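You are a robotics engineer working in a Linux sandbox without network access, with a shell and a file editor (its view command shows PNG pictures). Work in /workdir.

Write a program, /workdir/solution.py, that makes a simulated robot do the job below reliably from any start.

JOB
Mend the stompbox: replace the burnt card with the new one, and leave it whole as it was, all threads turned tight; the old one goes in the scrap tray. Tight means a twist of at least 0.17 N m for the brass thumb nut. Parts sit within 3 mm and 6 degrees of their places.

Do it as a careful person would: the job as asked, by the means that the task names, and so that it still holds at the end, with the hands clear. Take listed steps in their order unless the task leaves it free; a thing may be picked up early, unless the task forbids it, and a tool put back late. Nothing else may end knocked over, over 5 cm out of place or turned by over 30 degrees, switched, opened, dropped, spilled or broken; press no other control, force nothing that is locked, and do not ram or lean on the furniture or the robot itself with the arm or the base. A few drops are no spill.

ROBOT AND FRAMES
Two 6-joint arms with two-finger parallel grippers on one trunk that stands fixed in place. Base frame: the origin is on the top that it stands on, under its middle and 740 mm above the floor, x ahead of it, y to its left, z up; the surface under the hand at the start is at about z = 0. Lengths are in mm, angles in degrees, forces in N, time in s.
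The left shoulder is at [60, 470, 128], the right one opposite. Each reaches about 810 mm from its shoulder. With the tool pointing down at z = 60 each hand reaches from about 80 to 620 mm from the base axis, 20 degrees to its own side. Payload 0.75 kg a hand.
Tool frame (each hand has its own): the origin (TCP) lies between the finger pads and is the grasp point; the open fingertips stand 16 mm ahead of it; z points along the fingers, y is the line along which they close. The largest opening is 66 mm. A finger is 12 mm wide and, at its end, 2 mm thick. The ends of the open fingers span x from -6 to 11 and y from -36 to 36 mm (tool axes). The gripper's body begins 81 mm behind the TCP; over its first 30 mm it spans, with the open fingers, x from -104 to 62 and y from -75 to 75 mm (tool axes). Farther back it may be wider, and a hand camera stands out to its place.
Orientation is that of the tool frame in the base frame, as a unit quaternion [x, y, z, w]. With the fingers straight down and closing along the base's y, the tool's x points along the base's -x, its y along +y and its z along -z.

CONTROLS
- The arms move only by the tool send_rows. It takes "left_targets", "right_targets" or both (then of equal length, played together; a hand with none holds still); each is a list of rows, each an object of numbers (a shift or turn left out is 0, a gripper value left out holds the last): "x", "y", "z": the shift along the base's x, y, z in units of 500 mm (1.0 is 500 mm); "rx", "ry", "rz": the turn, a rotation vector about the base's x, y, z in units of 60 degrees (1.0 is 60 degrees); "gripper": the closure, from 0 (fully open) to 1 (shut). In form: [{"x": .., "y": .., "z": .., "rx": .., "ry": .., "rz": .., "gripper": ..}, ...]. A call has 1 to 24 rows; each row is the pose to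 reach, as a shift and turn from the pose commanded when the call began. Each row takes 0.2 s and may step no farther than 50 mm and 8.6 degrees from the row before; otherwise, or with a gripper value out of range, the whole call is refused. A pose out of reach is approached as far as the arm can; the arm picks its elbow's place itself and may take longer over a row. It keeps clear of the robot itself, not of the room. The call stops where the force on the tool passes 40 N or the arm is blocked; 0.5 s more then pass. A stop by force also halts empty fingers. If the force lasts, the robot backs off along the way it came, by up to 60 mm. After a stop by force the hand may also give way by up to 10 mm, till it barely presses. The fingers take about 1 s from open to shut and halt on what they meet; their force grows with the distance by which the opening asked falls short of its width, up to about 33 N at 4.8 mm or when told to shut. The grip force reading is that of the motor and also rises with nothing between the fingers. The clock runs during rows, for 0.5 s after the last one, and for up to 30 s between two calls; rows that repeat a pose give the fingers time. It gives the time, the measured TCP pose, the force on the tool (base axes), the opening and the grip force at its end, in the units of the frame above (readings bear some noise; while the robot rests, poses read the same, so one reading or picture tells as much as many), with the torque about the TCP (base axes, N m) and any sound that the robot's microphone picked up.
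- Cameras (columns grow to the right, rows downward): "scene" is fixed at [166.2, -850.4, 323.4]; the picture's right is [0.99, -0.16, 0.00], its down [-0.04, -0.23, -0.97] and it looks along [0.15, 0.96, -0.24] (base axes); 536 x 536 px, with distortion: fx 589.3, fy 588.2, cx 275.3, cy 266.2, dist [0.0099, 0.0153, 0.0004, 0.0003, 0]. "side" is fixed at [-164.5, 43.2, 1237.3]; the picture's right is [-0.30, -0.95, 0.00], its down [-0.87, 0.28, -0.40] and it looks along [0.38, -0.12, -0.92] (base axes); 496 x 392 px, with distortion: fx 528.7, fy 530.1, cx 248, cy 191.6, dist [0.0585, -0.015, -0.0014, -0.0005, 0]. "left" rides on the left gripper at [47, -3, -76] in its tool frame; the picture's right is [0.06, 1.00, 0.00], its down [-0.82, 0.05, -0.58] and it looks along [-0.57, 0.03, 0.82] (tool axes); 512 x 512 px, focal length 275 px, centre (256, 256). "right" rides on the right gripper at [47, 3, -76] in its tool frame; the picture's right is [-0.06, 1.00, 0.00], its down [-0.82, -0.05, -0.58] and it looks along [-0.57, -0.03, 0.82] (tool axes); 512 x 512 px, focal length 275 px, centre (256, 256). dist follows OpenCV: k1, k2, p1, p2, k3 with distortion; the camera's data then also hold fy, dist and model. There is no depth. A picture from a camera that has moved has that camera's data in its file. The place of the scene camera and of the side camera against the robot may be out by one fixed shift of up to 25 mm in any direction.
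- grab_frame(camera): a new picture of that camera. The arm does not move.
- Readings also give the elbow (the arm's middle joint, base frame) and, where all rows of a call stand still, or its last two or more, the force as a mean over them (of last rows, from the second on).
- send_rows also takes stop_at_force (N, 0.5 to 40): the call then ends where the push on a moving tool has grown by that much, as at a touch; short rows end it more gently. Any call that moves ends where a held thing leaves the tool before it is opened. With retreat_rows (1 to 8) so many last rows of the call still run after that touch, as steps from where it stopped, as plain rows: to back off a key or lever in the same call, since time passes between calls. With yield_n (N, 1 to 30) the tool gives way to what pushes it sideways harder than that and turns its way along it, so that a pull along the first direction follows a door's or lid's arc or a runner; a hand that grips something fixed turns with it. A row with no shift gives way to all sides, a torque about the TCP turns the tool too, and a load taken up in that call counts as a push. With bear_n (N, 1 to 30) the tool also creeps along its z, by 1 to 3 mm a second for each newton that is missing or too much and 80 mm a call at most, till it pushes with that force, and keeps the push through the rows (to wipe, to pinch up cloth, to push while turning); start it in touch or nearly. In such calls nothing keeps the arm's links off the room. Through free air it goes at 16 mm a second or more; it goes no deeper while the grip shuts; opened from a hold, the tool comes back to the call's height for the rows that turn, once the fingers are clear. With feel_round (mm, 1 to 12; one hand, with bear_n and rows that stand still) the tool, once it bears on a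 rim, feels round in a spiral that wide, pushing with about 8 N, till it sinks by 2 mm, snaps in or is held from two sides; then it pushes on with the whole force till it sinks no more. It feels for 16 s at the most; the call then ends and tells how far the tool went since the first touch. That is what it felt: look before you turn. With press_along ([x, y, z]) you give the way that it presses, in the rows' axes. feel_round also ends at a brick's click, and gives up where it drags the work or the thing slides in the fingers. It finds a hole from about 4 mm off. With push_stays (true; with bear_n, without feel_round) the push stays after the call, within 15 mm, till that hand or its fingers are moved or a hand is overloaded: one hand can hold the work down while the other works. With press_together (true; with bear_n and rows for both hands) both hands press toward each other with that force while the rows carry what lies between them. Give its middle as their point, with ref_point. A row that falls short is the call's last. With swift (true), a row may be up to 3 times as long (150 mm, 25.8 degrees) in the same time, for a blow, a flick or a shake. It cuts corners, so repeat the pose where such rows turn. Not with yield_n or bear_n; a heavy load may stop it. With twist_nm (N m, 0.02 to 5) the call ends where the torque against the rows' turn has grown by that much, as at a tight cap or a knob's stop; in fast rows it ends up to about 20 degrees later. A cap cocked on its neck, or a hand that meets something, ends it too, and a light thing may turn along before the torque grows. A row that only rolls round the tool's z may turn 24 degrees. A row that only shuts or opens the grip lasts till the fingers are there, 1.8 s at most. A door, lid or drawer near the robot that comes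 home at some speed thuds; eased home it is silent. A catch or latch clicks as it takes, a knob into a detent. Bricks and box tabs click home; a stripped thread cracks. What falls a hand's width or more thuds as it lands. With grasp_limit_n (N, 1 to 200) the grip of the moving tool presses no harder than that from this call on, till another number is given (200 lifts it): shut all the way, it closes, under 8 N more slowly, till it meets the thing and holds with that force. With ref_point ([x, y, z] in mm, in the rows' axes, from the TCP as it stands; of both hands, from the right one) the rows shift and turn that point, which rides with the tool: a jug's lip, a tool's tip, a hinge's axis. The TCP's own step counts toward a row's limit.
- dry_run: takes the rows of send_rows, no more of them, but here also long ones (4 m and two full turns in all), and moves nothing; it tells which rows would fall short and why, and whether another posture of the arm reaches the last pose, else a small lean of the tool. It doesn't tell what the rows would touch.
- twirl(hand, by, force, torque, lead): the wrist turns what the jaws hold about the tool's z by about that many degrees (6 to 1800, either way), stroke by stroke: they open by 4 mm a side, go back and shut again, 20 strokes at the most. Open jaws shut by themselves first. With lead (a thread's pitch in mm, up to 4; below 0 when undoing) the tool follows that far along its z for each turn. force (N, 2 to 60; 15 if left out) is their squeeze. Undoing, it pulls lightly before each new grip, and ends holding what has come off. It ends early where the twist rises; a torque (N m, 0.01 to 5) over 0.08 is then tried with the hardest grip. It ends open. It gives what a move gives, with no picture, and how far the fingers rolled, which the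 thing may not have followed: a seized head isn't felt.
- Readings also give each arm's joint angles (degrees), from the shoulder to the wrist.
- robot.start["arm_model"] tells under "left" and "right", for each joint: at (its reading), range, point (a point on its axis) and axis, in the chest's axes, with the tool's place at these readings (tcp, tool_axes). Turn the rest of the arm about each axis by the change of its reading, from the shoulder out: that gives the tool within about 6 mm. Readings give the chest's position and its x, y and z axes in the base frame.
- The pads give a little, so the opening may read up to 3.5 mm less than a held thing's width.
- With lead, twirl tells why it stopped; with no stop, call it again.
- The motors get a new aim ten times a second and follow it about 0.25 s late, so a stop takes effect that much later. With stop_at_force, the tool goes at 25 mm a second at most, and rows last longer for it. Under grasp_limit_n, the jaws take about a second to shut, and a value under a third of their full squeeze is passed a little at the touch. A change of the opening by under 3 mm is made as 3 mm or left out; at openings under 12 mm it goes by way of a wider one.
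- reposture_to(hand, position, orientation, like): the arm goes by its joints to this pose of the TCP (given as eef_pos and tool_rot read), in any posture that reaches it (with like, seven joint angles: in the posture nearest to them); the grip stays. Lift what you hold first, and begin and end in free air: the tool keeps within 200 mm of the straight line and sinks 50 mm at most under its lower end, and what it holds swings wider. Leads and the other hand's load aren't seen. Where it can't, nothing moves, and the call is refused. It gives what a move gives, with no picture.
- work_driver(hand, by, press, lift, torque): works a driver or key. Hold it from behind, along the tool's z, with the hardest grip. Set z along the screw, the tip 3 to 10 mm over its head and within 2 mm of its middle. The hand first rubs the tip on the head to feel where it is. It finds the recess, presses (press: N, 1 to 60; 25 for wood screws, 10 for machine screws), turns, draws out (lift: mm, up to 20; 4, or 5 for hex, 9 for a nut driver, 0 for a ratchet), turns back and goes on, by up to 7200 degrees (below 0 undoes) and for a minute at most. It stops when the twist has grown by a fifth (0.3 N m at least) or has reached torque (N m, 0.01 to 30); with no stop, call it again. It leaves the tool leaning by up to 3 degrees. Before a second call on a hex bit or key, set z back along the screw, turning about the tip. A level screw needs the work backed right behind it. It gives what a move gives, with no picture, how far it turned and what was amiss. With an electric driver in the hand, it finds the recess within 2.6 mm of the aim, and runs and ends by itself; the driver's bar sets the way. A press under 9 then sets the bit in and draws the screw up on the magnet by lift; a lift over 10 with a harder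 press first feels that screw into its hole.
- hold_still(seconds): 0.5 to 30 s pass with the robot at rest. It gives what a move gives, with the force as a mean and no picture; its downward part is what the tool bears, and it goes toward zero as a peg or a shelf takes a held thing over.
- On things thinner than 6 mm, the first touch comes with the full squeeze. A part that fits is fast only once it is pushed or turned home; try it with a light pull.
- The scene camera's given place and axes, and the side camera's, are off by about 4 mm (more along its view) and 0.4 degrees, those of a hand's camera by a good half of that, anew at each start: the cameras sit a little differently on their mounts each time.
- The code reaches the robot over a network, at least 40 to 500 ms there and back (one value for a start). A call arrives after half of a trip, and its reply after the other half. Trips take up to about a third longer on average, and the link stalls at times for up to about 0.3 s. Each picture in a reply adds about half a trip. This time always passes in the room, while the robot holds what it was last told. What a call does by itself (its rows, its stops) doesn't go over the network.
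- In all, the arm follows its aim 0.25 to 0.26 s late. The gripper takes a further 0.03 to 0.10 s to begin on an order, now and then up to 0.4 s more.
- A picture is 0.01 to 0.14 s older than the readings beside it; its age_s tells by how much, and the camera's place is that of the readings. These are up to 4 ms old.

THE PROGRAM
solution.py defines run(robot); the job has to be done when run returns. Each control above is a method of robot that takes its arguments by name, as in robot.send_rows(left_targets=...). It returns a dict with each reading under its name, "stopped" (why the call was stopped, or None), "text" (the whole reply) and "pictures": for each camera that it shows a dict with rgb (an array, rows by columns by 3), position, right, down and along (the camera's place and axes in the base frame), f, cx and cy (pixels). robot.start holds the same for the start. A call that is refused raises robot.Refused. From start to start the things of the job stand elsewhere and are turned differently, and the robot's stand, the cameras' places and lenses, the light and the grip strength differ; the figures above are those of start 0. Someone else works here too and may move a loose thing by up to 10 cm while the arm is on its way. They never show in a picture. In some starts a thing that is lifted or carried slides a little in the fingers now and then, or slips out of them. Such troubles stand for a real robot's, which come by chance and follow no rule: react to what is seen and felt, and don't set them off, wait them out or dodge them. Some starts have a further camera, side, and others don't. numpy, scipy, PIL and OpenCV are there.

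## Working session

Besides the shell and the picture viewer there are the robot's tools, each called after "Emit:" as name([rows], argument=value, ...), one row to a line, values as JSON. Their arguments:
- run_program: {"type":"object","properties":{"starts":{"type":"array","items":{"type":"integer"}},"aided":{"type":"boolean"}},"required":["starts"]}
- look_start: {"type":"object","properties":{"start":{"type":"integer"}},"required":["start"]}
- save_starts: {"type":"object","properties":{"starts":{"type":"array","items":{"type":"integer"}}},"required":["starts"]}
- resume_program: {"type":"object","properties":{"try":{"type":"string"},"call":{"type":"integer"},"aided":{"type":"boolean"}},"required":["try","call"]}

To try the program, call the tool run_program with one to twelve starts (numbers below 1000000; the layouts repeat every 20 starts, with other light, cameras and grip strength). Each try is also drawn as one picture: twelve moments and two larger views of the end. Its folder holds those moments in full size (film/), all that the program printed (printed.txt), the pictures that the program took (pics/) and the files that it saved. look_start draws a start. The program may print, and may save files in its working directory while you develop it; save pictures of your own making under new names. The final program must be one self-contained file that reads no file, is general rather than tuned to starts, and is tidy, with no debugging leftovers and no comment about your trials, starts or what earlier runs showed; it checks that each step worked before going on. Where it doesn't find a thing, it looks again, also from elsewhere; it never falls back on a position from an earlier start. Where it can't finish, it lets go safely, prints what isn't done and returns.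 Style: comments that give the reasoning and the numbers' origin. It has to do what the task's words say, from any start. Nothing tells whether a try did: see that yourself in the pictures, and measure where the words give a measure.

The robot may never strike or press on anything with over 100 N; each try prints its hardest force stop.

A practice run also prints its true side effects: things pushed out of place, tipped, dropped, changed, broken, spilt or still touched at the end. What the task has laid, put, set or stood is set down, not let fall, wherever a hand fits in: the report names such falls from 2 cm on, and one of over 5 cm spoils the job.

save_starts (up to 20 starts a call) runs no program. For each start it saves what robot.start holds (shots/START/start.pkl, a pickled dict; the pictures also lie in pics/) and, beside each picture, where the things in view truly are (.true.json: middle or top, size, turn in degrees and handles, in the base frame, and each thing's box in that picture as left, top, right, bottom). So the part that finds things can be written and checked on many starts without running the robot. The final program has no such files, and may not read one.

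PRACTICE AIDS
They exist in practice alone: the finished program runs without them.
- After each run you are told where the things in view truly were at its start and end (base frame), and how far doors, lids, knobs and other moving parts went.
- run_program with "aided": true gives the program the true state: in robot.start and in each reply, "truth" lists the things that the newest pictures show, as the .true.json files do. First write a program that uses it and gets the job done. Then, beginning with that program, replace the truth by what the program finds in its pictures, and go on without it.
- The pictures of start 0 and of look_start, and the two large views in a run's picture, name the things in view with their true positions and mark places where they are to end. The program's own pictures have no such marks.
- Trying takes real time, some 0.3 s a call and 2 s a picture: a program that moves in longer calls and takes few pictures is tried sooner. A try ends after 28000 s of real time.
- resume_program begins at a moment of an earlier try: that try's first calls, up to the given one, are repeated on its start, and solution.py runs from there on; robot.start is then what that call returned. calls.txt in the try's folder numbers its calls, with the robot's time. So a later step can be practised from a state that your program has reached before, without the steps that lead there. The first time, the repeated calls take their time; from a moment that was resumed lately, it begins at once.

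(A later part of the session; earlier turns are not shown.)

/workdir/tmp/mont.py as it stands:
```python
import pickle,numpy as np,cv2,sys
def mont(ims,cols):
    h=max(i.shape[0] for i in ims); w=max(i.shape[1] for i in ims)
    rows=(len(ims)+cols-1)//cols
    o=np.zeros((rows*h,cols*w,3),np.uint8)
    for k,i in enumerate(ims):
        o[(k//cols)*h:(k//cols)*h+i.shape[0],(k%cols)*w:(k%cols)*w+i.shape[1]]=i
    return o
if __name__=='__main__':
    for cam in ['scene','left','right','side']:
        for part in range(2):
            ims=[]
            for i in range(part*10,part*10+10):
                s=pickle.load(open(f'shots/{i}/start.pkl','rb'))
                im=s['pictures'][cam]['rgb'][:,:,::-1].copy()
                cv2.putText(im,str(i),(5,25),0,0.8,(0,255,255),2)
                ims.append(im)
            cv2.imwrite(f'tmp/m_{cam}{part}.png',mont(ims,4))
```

```bash
cd /workdir; head -26 runs/003_start3/printed.txt | cut -c1-330; cat > tmp/vl.py <<'E'
import pickle,sys,cv2,numpy as np
sys.path.insert(0,'/workdir/tmp')
from mont import mont
log=pickle.load(open(sys.argv[1],'rb'))
idx=eval(sys.argv[2]); cols=int(sys.argv[3]); sc=float(sys.argv[4]) if len(sys.argv)>4 else 1
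ims=[]
for i in idx:
    im=log[i]['pic']['rgb'][:,:,::-1].copy()
    if len(sys.argv)>5:
        x0,y0,x1,y1=eval(sys.argv[5]); im=im[y0:y1,x0:x1]
    im=cv2.resize(im,None,fx=sc,fy=sc,interpolation=cv2.INTER_CUBIC if sc>=1 else cv2.INTER_AREA)
    cv2.putText(im,f"{i} {log[i]['tag']}",(5,18),0,0.55,(0,255,255),2)
    ims.append(im)
cv2.imwrite('/workdir/tmp/v.png',mont(ims,cols))
E
python3 tmp/vl.py runs/003_start3/log.pkl "[0,1,2,4,5,10,12,13,16,17,18,19]" 4 0.9
```

```text
park right t 2.8 p [ 248.8 -329.6  238.6] err [-1.2  0.4  8.6] [ 1.  -0.3 -0.1] f [3.3 4.  3.5] tq [ 0.04 -0.07 -0.12] w 66.0 0.1 q [ 36.4 -23.    0.  110.9   0.2  92.7  36. ]  
0 left t 4.8 p [328.6  78.4 196.2] err [-0.4  2.3 -3.8] [ 0.6 -0.2  0.2] f [-6.7 11.  -4.8] tq [-0.08  0.05 -0.02] w 66.0 0.1 q [55.8 24.   0.  62.5 -0.4 93.8 75.8]  
1 left t 6.8 p [313.6  72.1 143.9] err [ 0.6  1.8 -6.1] [1.3 0.1 0. ] f [  7.3 -11.3   0.9] tq [-0.01  0.06 -0.08] w 66.0 0.1 q [57.7 24.3  0.  72.2 -0.5 84.7 77.7]  
2 left t 8.7 p [312.7  73.3 113.3] err [-0.3  3.   3.3] [ 0.3 -0.4  0. ] f [ 2.  -3.2  2.9] tq [-0.02  0.1  -0.06] w 66.0 0.0 q [57.7 24.2  0.  78.2 -0.5 77.6 77.8]  
3 left t 10.7 p [289.2 122.6 108.2] err [-4.7 -0.3 -1.8] [ 0.8  0.  -0.1] f [ 4.5 -8.9 -0.1] tq [0.01 0.03 0.08] w 66.0 0.2 q [56.8 14.8  0.  93.7 -0.5 72.3 76.9]  
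4 left t 12.4 p [289.6 122.5  98. ] err [-4.3 -0.4  8. ] [-0.1 -0.7 -0.2] f [-0.1 -1.9  3.5] tq [-0.01  0.08  0.08] w 66.0 0.1 q [56.8 14.7  0.  95.8 -0.5 69.  76.7]  
5 left t 14.7 p [331.4  24.4  85.7] err [-0.8  6.7 -4.3] [ 0.8 -0.1  0. ] f [-5.9 11.  -1.1] tq [-0.04  0.04 -0.04] w 66.0 0.1 q [58.9 36.8  0.  62.2 -0.5 81.6 78.9]  
6 left t 16.5 p [331.5  23.3 100.9] err [-0.7  5.6 -9.1] [1.3 0.1 0.1] f [-3.2  7.4 -2.9] tq [-0.09  0.03 -0.06] w 66.0 0.1 q [58.9 37.   0.  58.9 -0.5 85.2 79. ]  
7 left t 18.8 p [331.8  22.6 104.3] err [-0.4  4.9 -5.7] [ 1.3 -0.3  0.1] f [-2.7  5.7 -1.3] tq [ 0.03  0.08 -0.07] w 66.0 0.1 q [ 59.1  37.1   0.   58.2  -0.9  85.7 109.2]  
8 left t 21.9 p [330.2  17.5 105. ] err [-2.  -0.2 -5. ] [-0.1  0.1  0. ] f [ 3.5 -6.2  1.6] tq [ 0.11 -0.03  0.08] w 66.0 0.2 q [59.1 37.1  0.  58.1  0.1 84.9 49. ]  
9 left t 24.3 p [328.4  17.9 105. ] err [-3.8  0.2 -5. ] [0.1 0.7 0. ] f [-1.4 -0.5  0.6] tq [ 0.1  -0.03  0.06] w 66.0 0.0 q [59.1 37.1  0.  58.1  0.6 85.3 18.9]  
10 left t 26.7 p [308.9  70.  101. ] err [-4.1 -0.3 -9. ] [0.8 1.7 0.1] f [  6.1 -10.8   0.7] tq [ 0.05 -0.04  0.07] w 66.0 0.1 q [ 57.7  26.    0.   77.7   1.   77.9 -12.4]  
11 left t 32.0 p [311.7  76.  103.1] err [-1.3  5.7 -6.9] [2.3 0.1 0. ] f [-2.4  5.5 -2.6] tq [-0.1   0.02 -0.06] w 66.0 0.1 q [ 57.9  25.4   0.   78.1  -1.1  78.3 138.1]  
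12 left t 34.4 p [311.5  76.3 106.2] err [-1.5  6.  -3.8] [ 2.6  0.3 -0.4] f [-4.   8.  -2.4] tq [-0.06 -0.03 -0.06] w 66.0 0.1 q [ 57.9  25.4   0.   77.5  -1.2  79.3 167.8]  
13 left t 38.4 p [264.5  56.6 101.5] err [ 1.3  4.4 -8.5] [ 1.4 -0.1  0.5] f [ 2.1 -2.4 -2.4] tq [-0.03 -0.09  0.05] w 66.0 0.0 q [64.  23.8  0.  81.1 -0.7 76.3 84.6]  
14 left t 40.7 p [310.5  72.4 194.1] err [-2.5  2.1 -5.9] [ 1.2 -0.  -0.1] f [-4.5  6.9 -3.7] tq [ 0.02 -0.08  0.08] w 66.0 0.0 q [58.1 23.3  0.  64.  -0.6 93.6 77.9]  
card left t 44.0 p [244.  270.7 202.7] err [-2.  -5.3  2.7] [ 0.3 -0.5  0.1] f [ 3.1 -5.3  2.6] tq [-0.02 -0.12  0.08] w 66.0 0.1 q [ 47.7 -16.5   0.  112.2  -0.5  84.1  61.8]  
card left t 46.1 p [243.  273.6 118.1] err [-3.  -2.4  8.1] [-0.5 -0.6 -0.1] f [-1.1 -1.2  3.4] tq [ 0.07 -0.01  0.05] w 66.0 0.1 q [ 4.710e+01 -1.340e+01  0.000e+00  1.261e+02 -1.000e-01  6.650e+01
  6.100e+01]  
card left t 48.0 p [243.4 275.1  76.5] err [-2.6 -0.9  6.5] [-0.6 -0.8 -0.2] f [ 0.3 -2.5  3.3] tq [0.   0.07 0.1 ] w 66.0 0.1 q [ 4.690e+01 -9.500e+00  0.000e+00  1.312e+02 -1.000e-01  5.740e+01
  6.070e+01]  
card left t 52.0 p [243.  281.3  72.3] err [-3.   5.3  2.3] [ 2.   0.1 -0.4] f [-2.5  5.8 -1.9] tq [-0.03 -0.07 -0.15] w 66.0 0.1 q [ 46.8  -8.4   0.  131.   -1.5  58.8 151.2]  
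card left t 58.3 p [241.6 279.5  71.3] err [-4.4  3.5  1.3] [-0.1  1.4  0.2] f [-2.4  1.7 -0.5] tq [0.1  0.   0.06] w 66.0 0.1 q [ 45.7  -8.6   0.  131.4   1.1  58.2 -30.8]  
card left t 62.3 p [244.9 278.9 197.1] err [-1.1  2.9 -2.9] [0.5 0.1 0. ] f [ 1.5  1.3 -5.1] tq [-0.11  0.01 -0.13] w 66.0 0.1 q [ 46.1 -16.9   0.  113.7  -0.2  83.7  60. ]  
park left t 64.4 p [246.8 329.9 227. ] err [-3.2 -0.1 -3. ] [ 0.3  0.  -0.1] f [-1.  -0.7 -3.3] tq [-0.01 -0.13  0.09] w 66.0 0.1 q [ 37.1 -23.6   0.  113.6  -0.2  90.3  50.9]  
0 right t 68.0 p [316.3   2.7 206.3] err [-12.7 -73.4   6.3] [ 0.1  0.2 -4.1] f [-4.2 -7.1 -1.4] tq [ 0.08 -0.02 -0.02] w 66.0 0.0 q [ 61.4  49.4   0.   15.4   0.3 115.3  45.6]  {'right hand out of reach, approached as far as the arm can': 'row 12 (row 12: the arm is stretched; short by 15.0 mm and 1.0 degrees)'}
```

View /workdir/tmp/v.png

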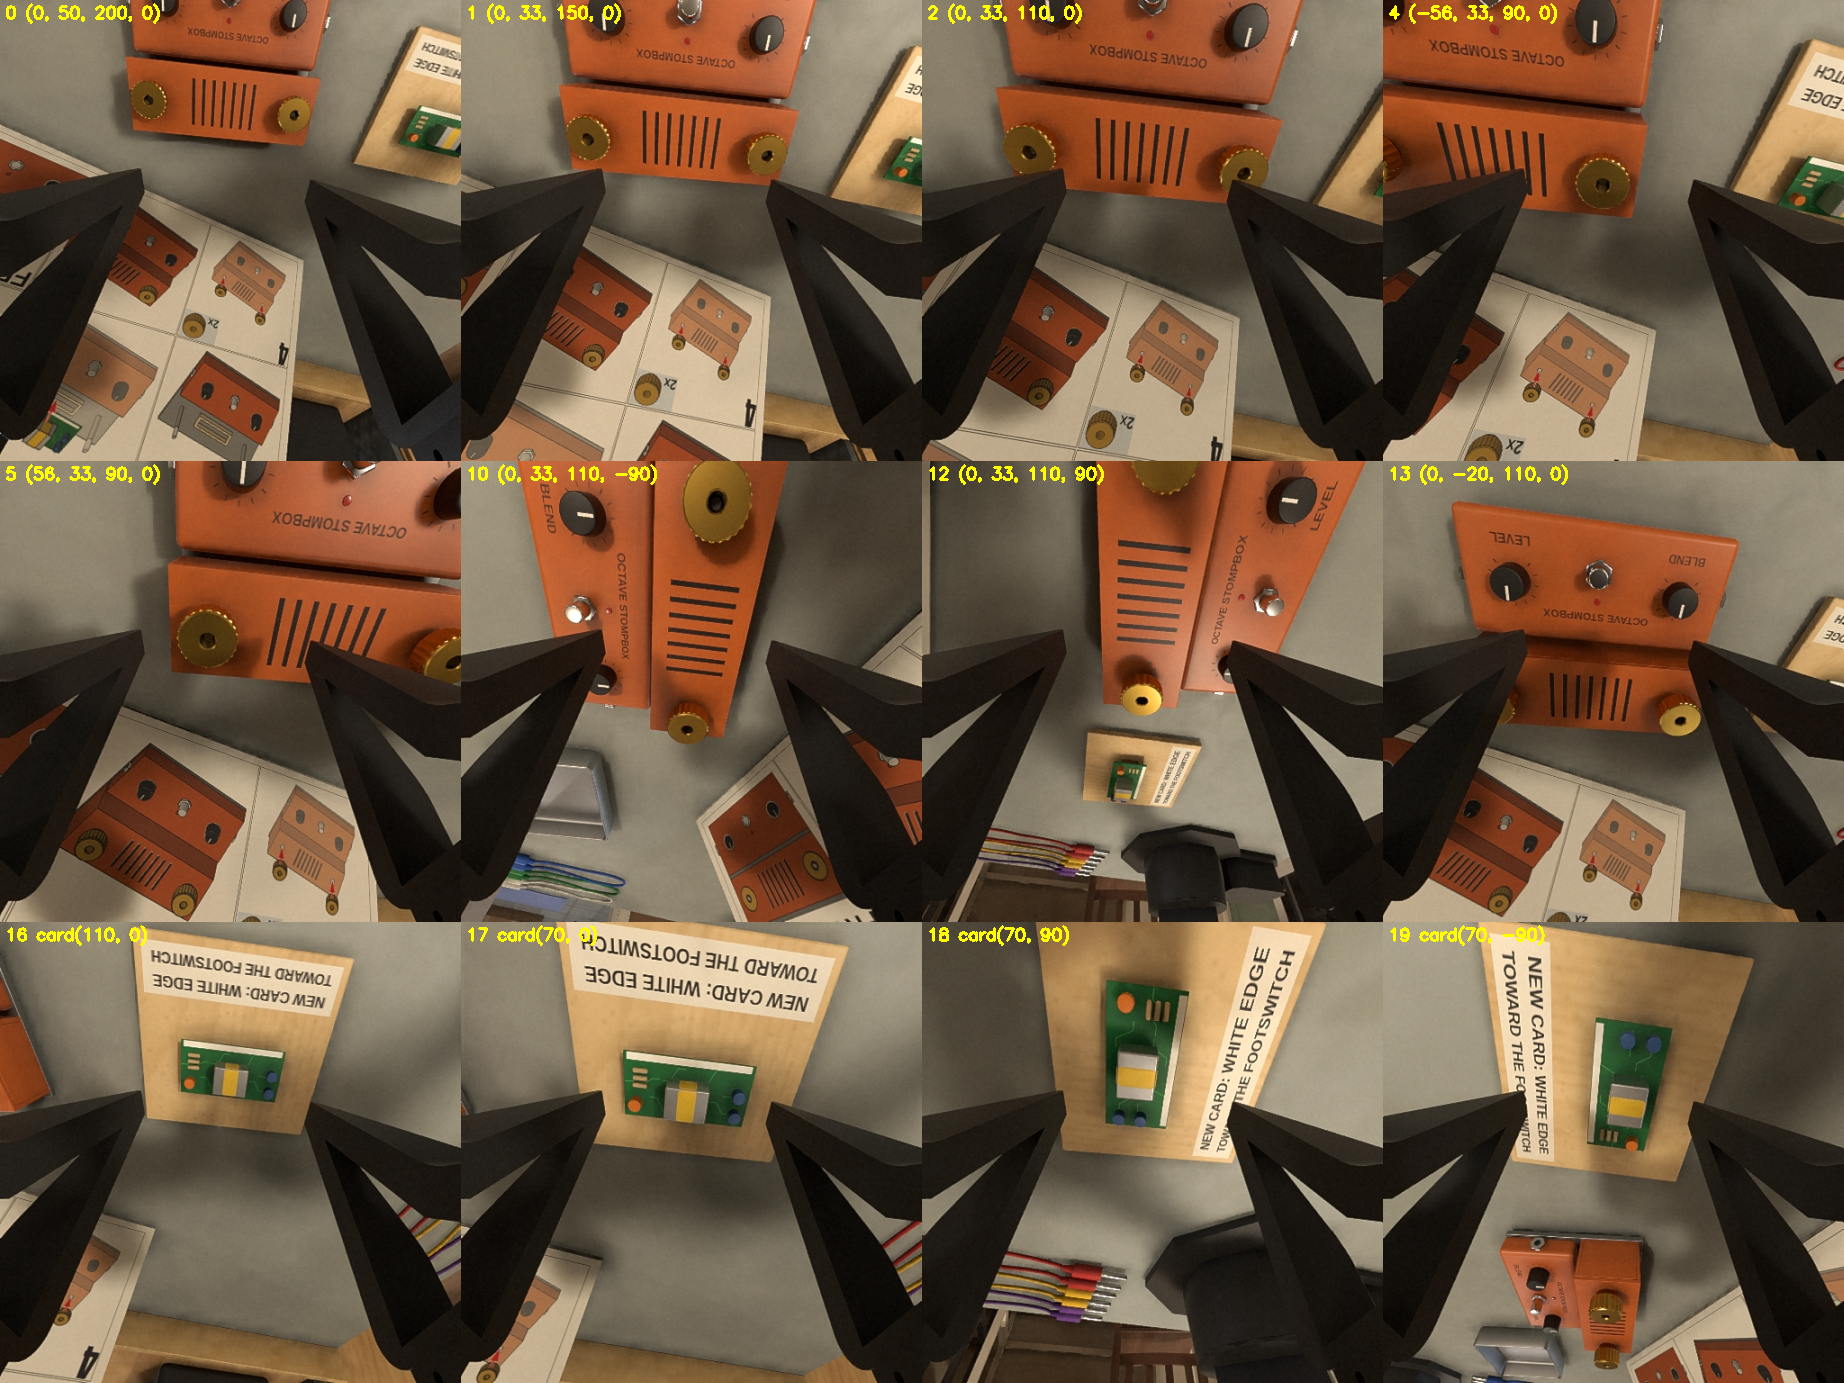

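```bash
cd /workdir; cat > tmp/pj.py <<'E'
import pickle,sys,cv2,numpy as np
sys.path.insert(0,'/workdir/tmp')
from mont import mont
from scipy.spatial.transform import Rotation as Rot
def Rz(a): return Rot.from_euler('z',a,degrees=True).as_matrix()
log=pickle.load(open('runs/003_start3/log.pkl','rb'))
ims=[]
for i in [2,4,10,12,13,24]:
    e=log[i]; P=e['pic']; im=cv2.resize(P['rgb'][:,:,::-1],None,fx=2,fy=2,interpolation=cv2.INTER_CUBIC)
    Rc=np.array([P['right'],P['down'],P['along']])
    print(i, np.round(e['R'].T@(P['position']-e['p']),2), np.round((e['R'].T@Rc.T).T,3).tolist(),P['f'],P['cx'],P['cy'],P.get('dist'))
    def pr(X):
        X=(np.array(X,float)@Rz(-70).T+[282,59,0]-P['position'])@Rc.T
        return ((X[:,:2]/X[:,2:]*P['f']+[P['cx'],P['cy']])*2).astype(np.int32)
    cv2.polylines(im,[pr([[-75,7,47],[75,7,47],[75,59,47],[-75,59,47]])],True,(0,255,0),1)
    a=np.linspace(0,6.28,40)
    for s in(-56,56):
        cv2.polylines(im,[pr(np.c_[s+12.5*np.cos(a),33+12.5*np.sin(a),64+0*a])],True,(255,255,0),1)
    ims.append(im[:620,100:900])
cv2.imwrite('tmp/v.png',mont(ims,2))
E
python3 tmp/pj.py
```

```text
2 [ 47.29  -2.55 -76.41] [[0.057, 0.998, 0.003], [-0.817, 0.048, -0.575], [-0.574, 0.031, 0.818]] 275.4 256.0 256.0 None
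4 [ 47.45  -2.61 -75.32] [[0.059, 0.998, 0.001], [-0.818, 0.048, -0.574], [-0.573, 0.033, 0.819]] 275.4 256.0 256.0 None
10 [ 47.69  -3.06 -76.08] [[0.058, 0.998, 0.0], [-0.817, 0.048, -0.575], [-0.574, 0.033, 0.818]] 275.4 256.0 256.0 None
12 [ 46.73  -2.47 -76.81] [[0.06, 0.998, -0.001], [-0.817, 0.049, -0.574], [-0.573, 0.035, 0.819]] 275.4 256.0 256.0 None
13 [ 47.29  -2.61 -76.66] [[0.057, 0.998, -0.0], [-0.818, 0.047, -0.574], [-0.573, 0.033, 0.819]] 275.4 256.0 256.0 None
24 [ 45.78   3.5  -76.02] [[-0.062, 0.998, 0.0], [-0.817, -0.051, -0.575], [-0.574, -0.036, 0.818]] 275.4 256.0 256.0 None
```

View /workdir/tmp/v.png

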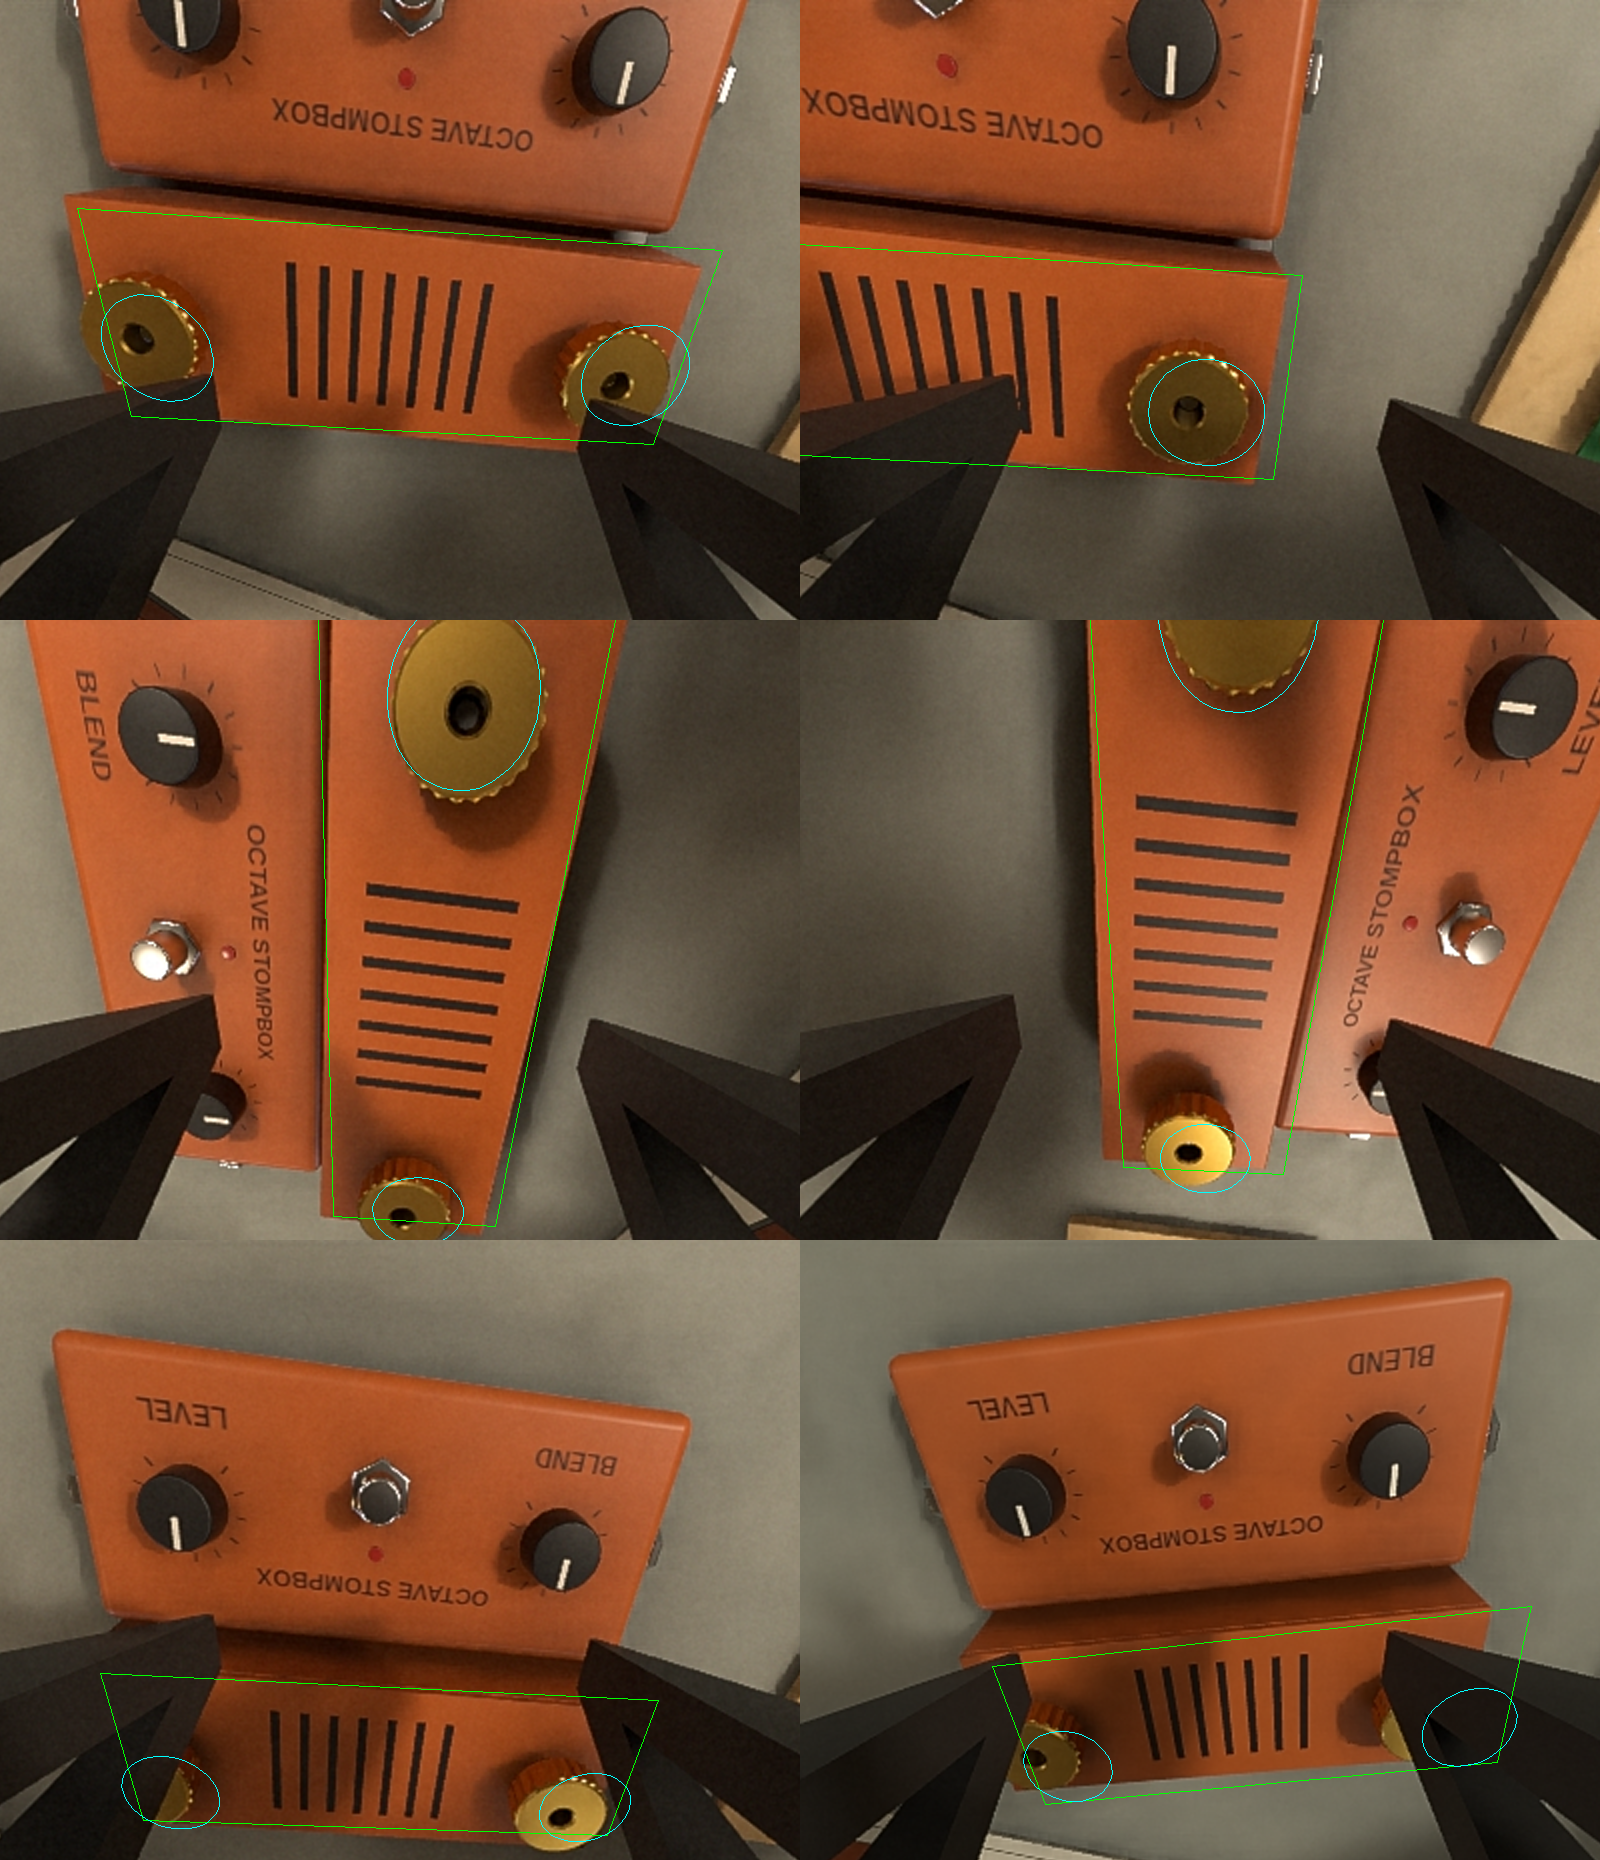

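```bash
cd /workdir; cat > dev/vis.py <<'E'
import cv2
import numpy as np
from scipy.spatial.transform import Rotation


# ---------------------------------------------------------------- poses (4 x 4, mm)

def pose(xyz=(0, 0, 0), yaw=0.0, turn=None):
    """A pose from a place and either a yaw or a rotation vector, in degrees."""
    T = np.eye(4)
    T[:3, :3] = Rotation.from_rotvec((0, 0, yaw) if turn is None else turn, degrees=True).as_matrix()
    T[:3, 3] = xyz
    return T


def inv(T):
    out = np.eye(4)
    out[:3, :3] = T[:3, :3].T
    out[:3, 3] = -T[:3, :3].T @ T[:3, 3]
    return out


def apply(T, points):
    return np.asarray(points, float) @ T[:3, :3].T + T[:3, 3]


def turn_of(T):
    return Rotation.from_matrix(T[:3, :3]).as_rotvec(degrees=True)


def yaw_of(T):
    return np.degrees(np.arctan2(T[1, 0] - T[0, 1], T[0, 0] + T[1, 1]))


def tilt_of(T):
    return np.degrees(np.arccos(np.clip(T[2, 2], -1, 1)))


def wrap(angle, period=360.0):
    return (angle + period / 2) % period - period / 2


norm = np.linalg.norm

# ---------------------------------------------------------------- shapes

COLOURS = {
    'table': (120, 118, 106), 'orange': (185, 85, 38), 'black': (42, 38, 34), 'brass': (150, 118, 40),
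    'green': (24, 88, 44), 'white': (220, 212, 195), 'wood': (205, 168, 108), 'steel': (150, 147, 142),
    'yellow': (215, 170, 45), 'blue': (35, 65, 115), 'cream': (200, 185, 145), 'plate': (105, 105, 105),
    'red': (160, 35, 30), 'burnt': (45, 45, 30), 'unknown': (0, 0, 0),
}
NAMES = list(COLOURS)
UNKNOWN = NAMES.index('unknown')


def shade_free(rgb):
    """Log colour as two hue axes and a brightness axis; the last counts little, as shadows change it."""
    axes = np.array([[0.71, -0.71, 0.0], [0.41, 0.41, -0.82], [0.2, 0.2, 0.2]], np.float32)
    return np.log(np.asarray(rgb, np.float32) + 12.0) @ axes.T


PALETTE = shade_free([COLOURS[name] for name in NAMES])


class Solid:
    """A convex body between two level outlines (counter-clockwise), with its faces and edges."""

    def __init__(self, low, high, colour, traced=True):
        low, high = np.asarray(low, float), np.asarray(high, float)
        n = len(low)
        ring, after = np.arange(n), (np.arange(n) + 1) % n
        normals = np.vstack([np.cross(low[after] - low, high - low),
                             np.cross(high[1] - high[0], high[2] - high[1]),
                             -np.cross(low[1] - low[0], low[2] - low[1])])
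        self.normals = normals / norm(normals, axis=1, keepdims=True)
        self.offsets = np.sum(self.normals * np.vstack([low, high[:1], low[:1]]), axis=1)
        self.starts = np.vstack([high, low, low])
        self.ends = np.vstack([high[after], low[after], high])
        self.faces = np.vstack([np.c_[ring, np.full(n, n)], np.c_[ring, np.full(n, n + 1)], np.c_[ring, ring - 1 + n * (ring == 0)]])
        self.middle = np.vstack([low, high]).mean(axis=0)
        self.radius = norm(np.vstack([low, high]) - self.middle, axis=1).max()
        self.colour = NAMES.index(colour)
        self.traced = traced


def block(x, y, long, wide, z0, z1, colour, traced=True):
    corners = np.array([[-1, -1], [1, -1], [1, 1], [-1, 1]]) * [long / 2, wide / 2] + [x, y]
    return Solid(np.c_[corners, np.full(4, z0)], np.c_[corners, np.full(4, z1)], colour, traced)


def drum(x, y, r0, r1, z0, z1, colour, traced=True, sides=20):
    a = np.arange(sides) * 2 * np.pi / sides
    grow = 2 / (1 + np.cos(np.pi / sides))
    low, high = (np.c_[x + grow * r * np.cos(a), y + grow * r * np.sin(a), np.full(sides, z)] for r, z in ((r0, z0), (r1, z1)))
    return Solid(low, high, colour, traced)


# ---------------------------------------------------------------- fitting a shape to a picture

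class View:
    """A picture of a hand's camera. All poses given to it are in the camera's frame."""

    def __init__(self, picture):
        self.rgb = picture['rgb']
        self.f, self.centre = picture['f'], np.array([picture['cx'], picture['cy']]) - 0.5
        self.smooth = cv2.GaussianBlur(self.rgb.astype(np.float32), (0, 0), 0.6)
        self.read = pose(picture['position'])
        u, _, vt = np.linalg.svd(np.array([picture['right'], picture['down'], picture['along']]).T)
        self.read[:3, :3] = u @ vt

    def pixels(self, points):
        return points[..., :2] / np.maximum(points[..., 2:], 1e-3) * self.f + self.centre

    def rays(self, pixels):
        return np.concatenate([(pixels - self.centre) / self.f, np.ones(pixels.shape[:-1] + (1,))], axis=-1)

    def within(self, pixels, margin):
        size = np.array(self.rgb.shape[1::-1])
        return np.all((pixels > margin) & (pixels < size - 1 - margin), axis=-1)

    def sample(self, pixels):
        pixels = pixels.astype(np.float32)
        return cv2.remap(self.smooth, pixels[..., 0], pixels[..., 1], cv2.INTER_LINEAR, borderMode=cv2.BORDER_REPLICATE)

    def cast(self, pixels, scene):
        """Depth and colour of the nearest solid of the scene (pairs of shape and pose) at each pixel."""
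        depth, colour = np.full(len(pixels), 1e6), np.zeros(len(pixels), int)
        for shape, T in scene:
            eye, rays = inv(T)[:3, 3], self.rays(pixels) @ T[:3, :3]
            length2 = np.sum(rays * rays, axis=1)
            for solid in shape:
                to = solid.middle - eye
                near = np.flatnonzero(to @ to - (rays @ to) ** 2 / length2 < solid.radius ** 2)
                if not len(near):
                    continue
                slope = rays[near] @ solid.normals.T
                t = (solid.offsets - solid.normals @ eye) / np.where(np.abs(slope) < 1e-9, 1e-9, slope)
                enter = np.where(slope < 0, t, 0).max(axis=1)
                hit = (enter < np.where(slope >= 0, t, 1e6).min(axis=1)) & (enter < depth[near])
                depth[near[hit]], colour[near[hit]] = enter[hit], solid.colour
        return depth, colour

    def outline(self, shape, T, others=(), spacing=3.0):
        """Points of the shape's visible outlines, the pixel normal at each and the colour step expected across it."""
        eye = inv(T)[:3, 3]
        points, along, middles = [], [], []
        for solid in shape:
            if not solid.traced:
                continue
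            facing = solid.normals @ eye > solid.offsets
            rim = facing[solid.faces[:, 0]] != facing[solid.faces[:, 1]]
            a, b = solid.starts[rim], solid.ends[rim]
            length = norm(b - a, axis=1)
            count = np.floor(length * self.f / norm(solid.middle - eye) / spacing + 0.7).astype(int)
            edge = np.repeat(np.arange(len(a)), count)
            share = (np.arange(len(edge)) - np.repeat(np.cumsum(count) - count, count) + 0.5) / count[edge]
            points.append(a[edge] + share[:, None] * (b - a)[edge])
            along.append((b - a)[edge] / length[edge, None])
            middles.append(np.tile(solid.middle, (len(edge), 1)))
        points, along, middles = np.vstack(points), np.vstack(along), np.vstack(middles)
        seen = apply(T, points)
        at = self.pixels(seen)
        tangent = self.pixels(apply(T, points + 0.1 * along)) - at
        normal = tangent[:, ::-1] * [1, -1] / (norm(tangent, axis=1, keepdims=True) + 1e-9)
        normal *= np.sign(np.sum(normal * (at - self.pixels(apply(T, middles))), axis=1))[:, None]
        keep = self.within(at, 4) & (seen[:, 2] > 20)
        points, seen, at, normal = points[keep], seen[keep], at[keep], normal[keep]
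        scene = [(shape, T), *others]
        depth, colour = (v.reshape(4, -1) for v in self.cast(np.vstack([at + s * normal for s in (-0.05, -1.2, 0.3, 1.8)]), scene))
        step = PALETTE[colour[2]] - PALETTE[colour[0]]
        keep = ((np.minimum(depth[0], depth[2]) > seen[:, 2] - 1.5) & (colour[0] == colour[1]) & (colour[2] == colour[3])
                & np.all(colour != UNKNOWN, axis=0) & (norm(step, axis=1) > 0.12))
        return points[keep], normal[keep], step[keep]

    def edges(self, at, normal, step, reach):
        """How far along its normal each expected edge is found, and how clearly (1: as expected)."""
        s = np.arange(-reach - 2.0, reach + 2.1, 0.5)
        tangent = normal[:, ::-1] * [1, -1]
        line = at[:, None] + s[None, :, None] * normal[:, None]
        rgb = sum(self.sample(line + k * tangent[:, None]) for k in (-1, 0, 1)) / 3
        logs = shade_free(rgb)
        size = norm(step, axis=1)[:, None]
        change = logs[:, 7:-1] - logs[:, 1:-7]
        match = np.einsum('nsk,nk->ns', change, step) / size
        astray = np.sqrt(np.maximum(np.sum(change ** 2, axis=2) - match ** 2, 0))
        clear = (match - 0.6 * astray) / size
        s = s[4:-4]
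        best = np.argmax(np.minimum(clear, 0.6 + 0.2 * clear) * (1 - 0.4 * (s / reach) ** 2), axis=1)
        rows = np.arange(len(at))
        # The log picks the edge but shifts it to the dark side; the mean place of the plain change doesn't.
        window = np.clip(best[:, None] + 4 + np.arange(-4, 5), 0, rgb.shape[1] - 1)
        local = rgb[rows[:, None], window]
        rise = np.maximum(np.einsum('nsk,nk->ns', np.diff(local, axis=1), local[:, -1] - local[:, 0]), 0) ** 2
        return s[best] + rise @ (np.arange(8) * 0.5 - 1.75) / (rise.sum(axis=1) + 1e-9), clear[rows, best]

    def fit(self, shape, T, others=(), slack=(8, 8, 8, 4, 4, 4), reaches=(10, 6, 3, 2), pivot=(0, 0, 0)):
        """Move the shape from T till its outlines lie on the picture's edges.

        slack is how far T may be out (mm along and degrees about the shape's axes, at pivot).
        """
        start, moved = T @ pose(pivot), np.zeros(6)
        prior = np.diag(1 / np.square(np.array(slack, float)))
        result = Fit(T, 0.0, 0, np.full(6, np.inf))
        for reach in reaches:
            points, normal, step = self.outline(shape, T, others)
            if len(points) < 12:
                return Fit(T, 0.0, 0, np.full(6, np.inf))
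            at = self.pixels(apply(T, points))
            offset, clear = self.edges(at, normal, step, reach)
            found = at + offset[:, None] * normal
            trust = np.clip((clear - 0.12) / 0.3, 0, 1)
            for scale in np.geomspace(reach / 2, max(reach / 8, 0.4), 5):
                seen = apply(T, points)
                miss = np.sum((found - self.pixels(seen)) * normal, axis=1)
                pull = np.c_[normal, -np.sum(normal * seen[:, :2], axis=1) / seen[:, 2]] * self.f / seen[:, 2:]
                pull = pull @ start[:3, :3]
                lever = (seen - apply(T, pivot)) @ start[:3, :3]
                J = np.c_[pull, np.radians(np.cross(lever, pull))]
                # Neighbours share their errors, so a point counts as 1.5 px of noise.
                weight = trust / (1 + (miss / scale) ** 2) ** 2 / 1.5 ** 2
                H = J.T @ (J * weight[:, None]) + prior
                moved += np.linalg.solve(H, J.T @ (weight * miss) - prior @ moved)
                T = start @ pose(moved[:3], turn=moved[3:]) @ pose(-np.asarray(pivot, float))
            good = (clear > 0.2) & (np.abs(miss) < 1.0)
            result = Fit(T, good.mean(), int(good.sum()), np.sqrt(np.diag(np.linalg.inv(H))))
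            result.dbg = (points, normal, found, trust, miss, good)
        return result


class Fit:
    """A fitted pose, the share and number of outline points that found their edge, and its spread."""

    def __init__(self, T, share, count, spread):
        self.T, self.share, self.count, self.spread = T, share, count, spread
E
cat > tmp/u.py <<'E'
import sys,pickle
sys.path[:0]=['/workdir/tmp','/workdir/dev']
from vis import *
from mont import mont
np.set_printoptions(suppress=True,linewidth=200,precision=2)
def draw(v,fits,sc=2,crop=None,tag=''):
    im=cv2.resize(v.rgb[:,:,::-1],None,fx=sc,fy=sc,interpolation=cv2.INTER_CUBIC)
    for F in fits:
        if not hasattr(F,'dbg'): continue
        pts,n,found,trust,miss,good=F.dbg
        at=(v.pixels(apply(F.T,pts))+0.5)*sc-0.5
        for a,g in zip(at,good):
            cv2.circle(im,(int(a[0]*16),int(a[1]*16)),14,(0,255,0) if g else (255,0,255),-1,cv2.LINE_AA,4)
    if crop: im=im[int(crop[1]*sc):int(crop[3]*sc),int(crop[0]*sc):int(crop[2]*sc)].copy()
    cv2.putText(im,tag,(5,18),0,0.55,(0,255,255),2)
    return im
def ortho(v,T,z,x0,x1,y0,y1,res=5,grid=10):
    xs=np.arange(x0*res,x1*res+1)/res; ys=np.arange(y1*res,y0*res-1,-1)/res
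    X,Y=np.meshgrid(xs,ys); P=np.dstack([X,Y,np.full_like(X,z)])
    px=v.pixels(apply(T,P)).astype(np.float32)
    im=cv2.remap(v.rgb[:,:,::-1].copy(),px[...,0],px[...,1],cv2.INTER_CUBIC)
    if grid:
        for x in np.arange(np.ceil(x0/grid)*grid,x1+.1,grid):
            for y in np.arange(np.ceil(y0/grid)*grid,y1+.1,grid):
                cv2.drawMarker(im,(int((x-x0)*res),int((y1-y)*res)),(0,255,255) if x==0 or y==0 else (255,255,0),cv2.MARKER_CROSS,5,1)
    return im
def show(ims,cols): cv2.imwrite('/workdir/tmp/v.png',mont(ims,cols))
E
cat > tmp/t1.py <<'E'
from u import *
import time
log=pickle.load(open('runs/003_start3/log.pkl','rb'))
cover=[block(0,33,150,52,9,47,'orange')]+[block(8*i,33,2.4,32,47,47.05,'black') for i in range(-3,4)]
for s in(-56,56): cover+=[drum(s,33,12.2,12.2,52,64,'brass')]
cover+=[block(0,-30,150,66,9,30,'orange',False)]
W=pose((282,59,0),-70)
ims=[]
for i in [0,1,2,13,10,12]:
    v=View(log[i]['pic']); t=time.time()
    F=v.fit(cover,inv(v.read)@W,reaches=(16,16,10,6,3,2),pivot=(0,33,47))
    D=inv(W)@v.read@F.T
    print(i,F.share,F.count,F.spread,D[:3,3],turn_of(D),time.time()-t)
    ims.append(draw(v,[F],1.5,(50,0,450,320)))
show(ims,3)
E
python3 tmp/t1.py
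```

```text
0 0.7741935483870968 336 [0.14 0.19 0.5  0.86 0.55 0.21] [ 2.41  6.85 -1.57] [ 2.72 -0.04 -2.18] 0.034445762634277344
1 0.82174688057041 461 [0.08 0.15 0.29 0.37 0.3  0.12] [ 3.04  4.22 -0.93] [ 2.54 -0.14 -2.34] 0.03921151161193848
2 0.6671408250355618 469 [0.05 0.14 0.19 0.32 0.22 0.1 ] [ 2.7   2.8  -0.87] [ 2.77 -0.18 -2.51] 0.04846549034118652
13 0.5472837022132797 272 [0.08 0.6  0.67 0.87 0.67 0.52] [-2.45  1.67  1.38] [ 2.7 -0.2 -2.6] 0.04185819625854492
10 0.8387096774193549 442 [0.16 0.13 0.47 0.47 0.39 0.12] [-0.24  0.39  0.32] [ 1.56  0.02 -2.68] 0.043285369873046875
12 0.8391472868217055 433 [0.13 0.11 0.5  0.58 0.44 0.12] [1.92 4.29 0.37] [ 1.61 -0.4  -2.47] 0.039253950119018555
```

View /workdir/tmp/v.png

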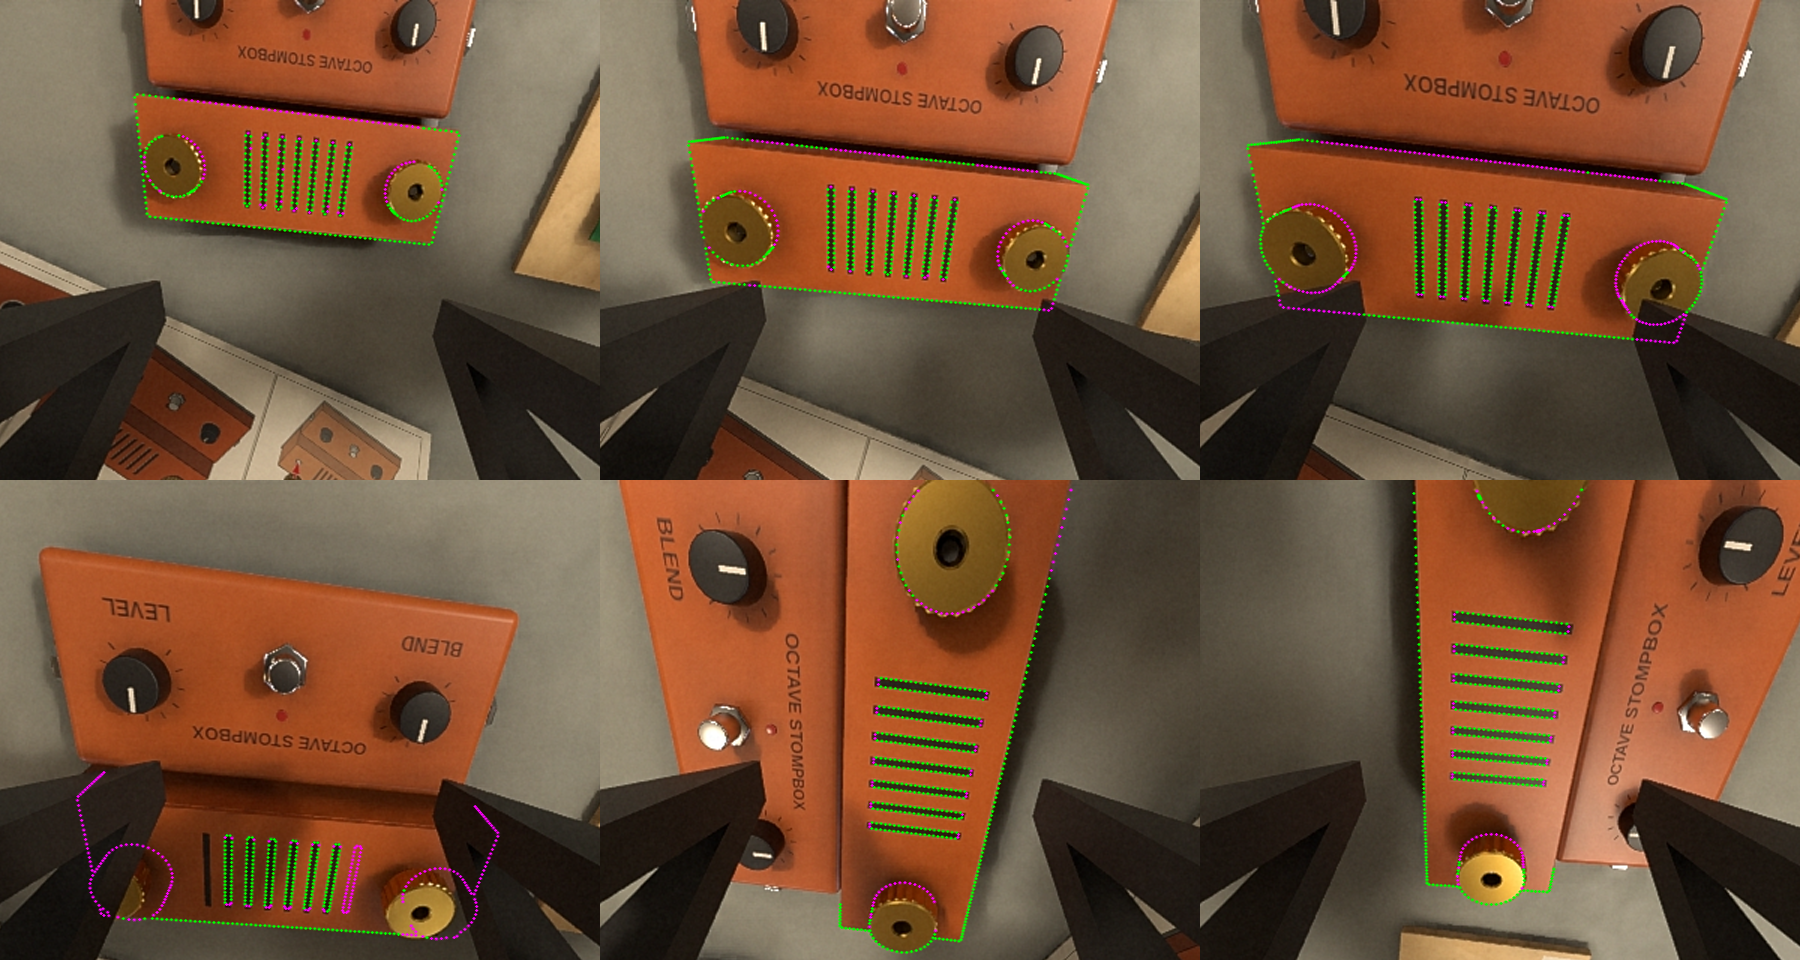

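```bash
cd /workdir; cat > tmp/t2.py <<'E'
from u import *
log=pickle.load(open('runs/003_start3/log.pkl','rb'))
cover=[block(0,33,150,52,9,47,'orange')]+[block(8*i,33,2.4,31,47,47.05,'black') for i in range(-3,4)]
cover+=[block(0,-30,150,66,9,30,'orange',False)]
W=pose((282,59,0),-70)
ims=[]
for i in [10,12]:
    v=View(log[i]['pic'])
    F=v.fit(cover,inv(v.read)@W,reaches=(16,16,10,6,3,2),pivot=(0,33,47))
    ims.append(ortho(v,F.T,29,-85,85,-70,20,5))
v=View(log[17]['pic'])
card=[block(0,0,70,36,15,17,'green'),block(0,-16,69,3,17,17.05,'white')]
def fitc(i):
    v=View(log[i]['pic'])
    bd=[block(0,-12,130,120,0,6,'wood',False)]
    F=v.fit(card+bd,inv(v.read)@pose((246,276,0),-76),reaches=(20,16,10,6,3,2),pivot=(0,0,17))
    D=inv(pose((246,276,0),-76))@v.read@F.T
    print(F.share,D[:3,3],turn_of(D))
    return ortho(v,F.T,17,-42,42,-24,24,10)
for i in (17,18,19,16): ims.append(fitc(i))
show(ims,2)
E
python3 tmp/t2.py
```

```text
0.5221238938053098 [2.72 2.34 2.6 ] [-0.88  0.85 -3.34]
0.8986486486486487 [1.08 4.71 1.  ] [-1.31  1.45 -3.55]
0.9300699300699301 [0.77 0.96 0.98] [-0.08 -1.17 -3.75]
0.6857142857142857 [2.14 4.63 2.47] [-1.06  0.82 -3.14]
```

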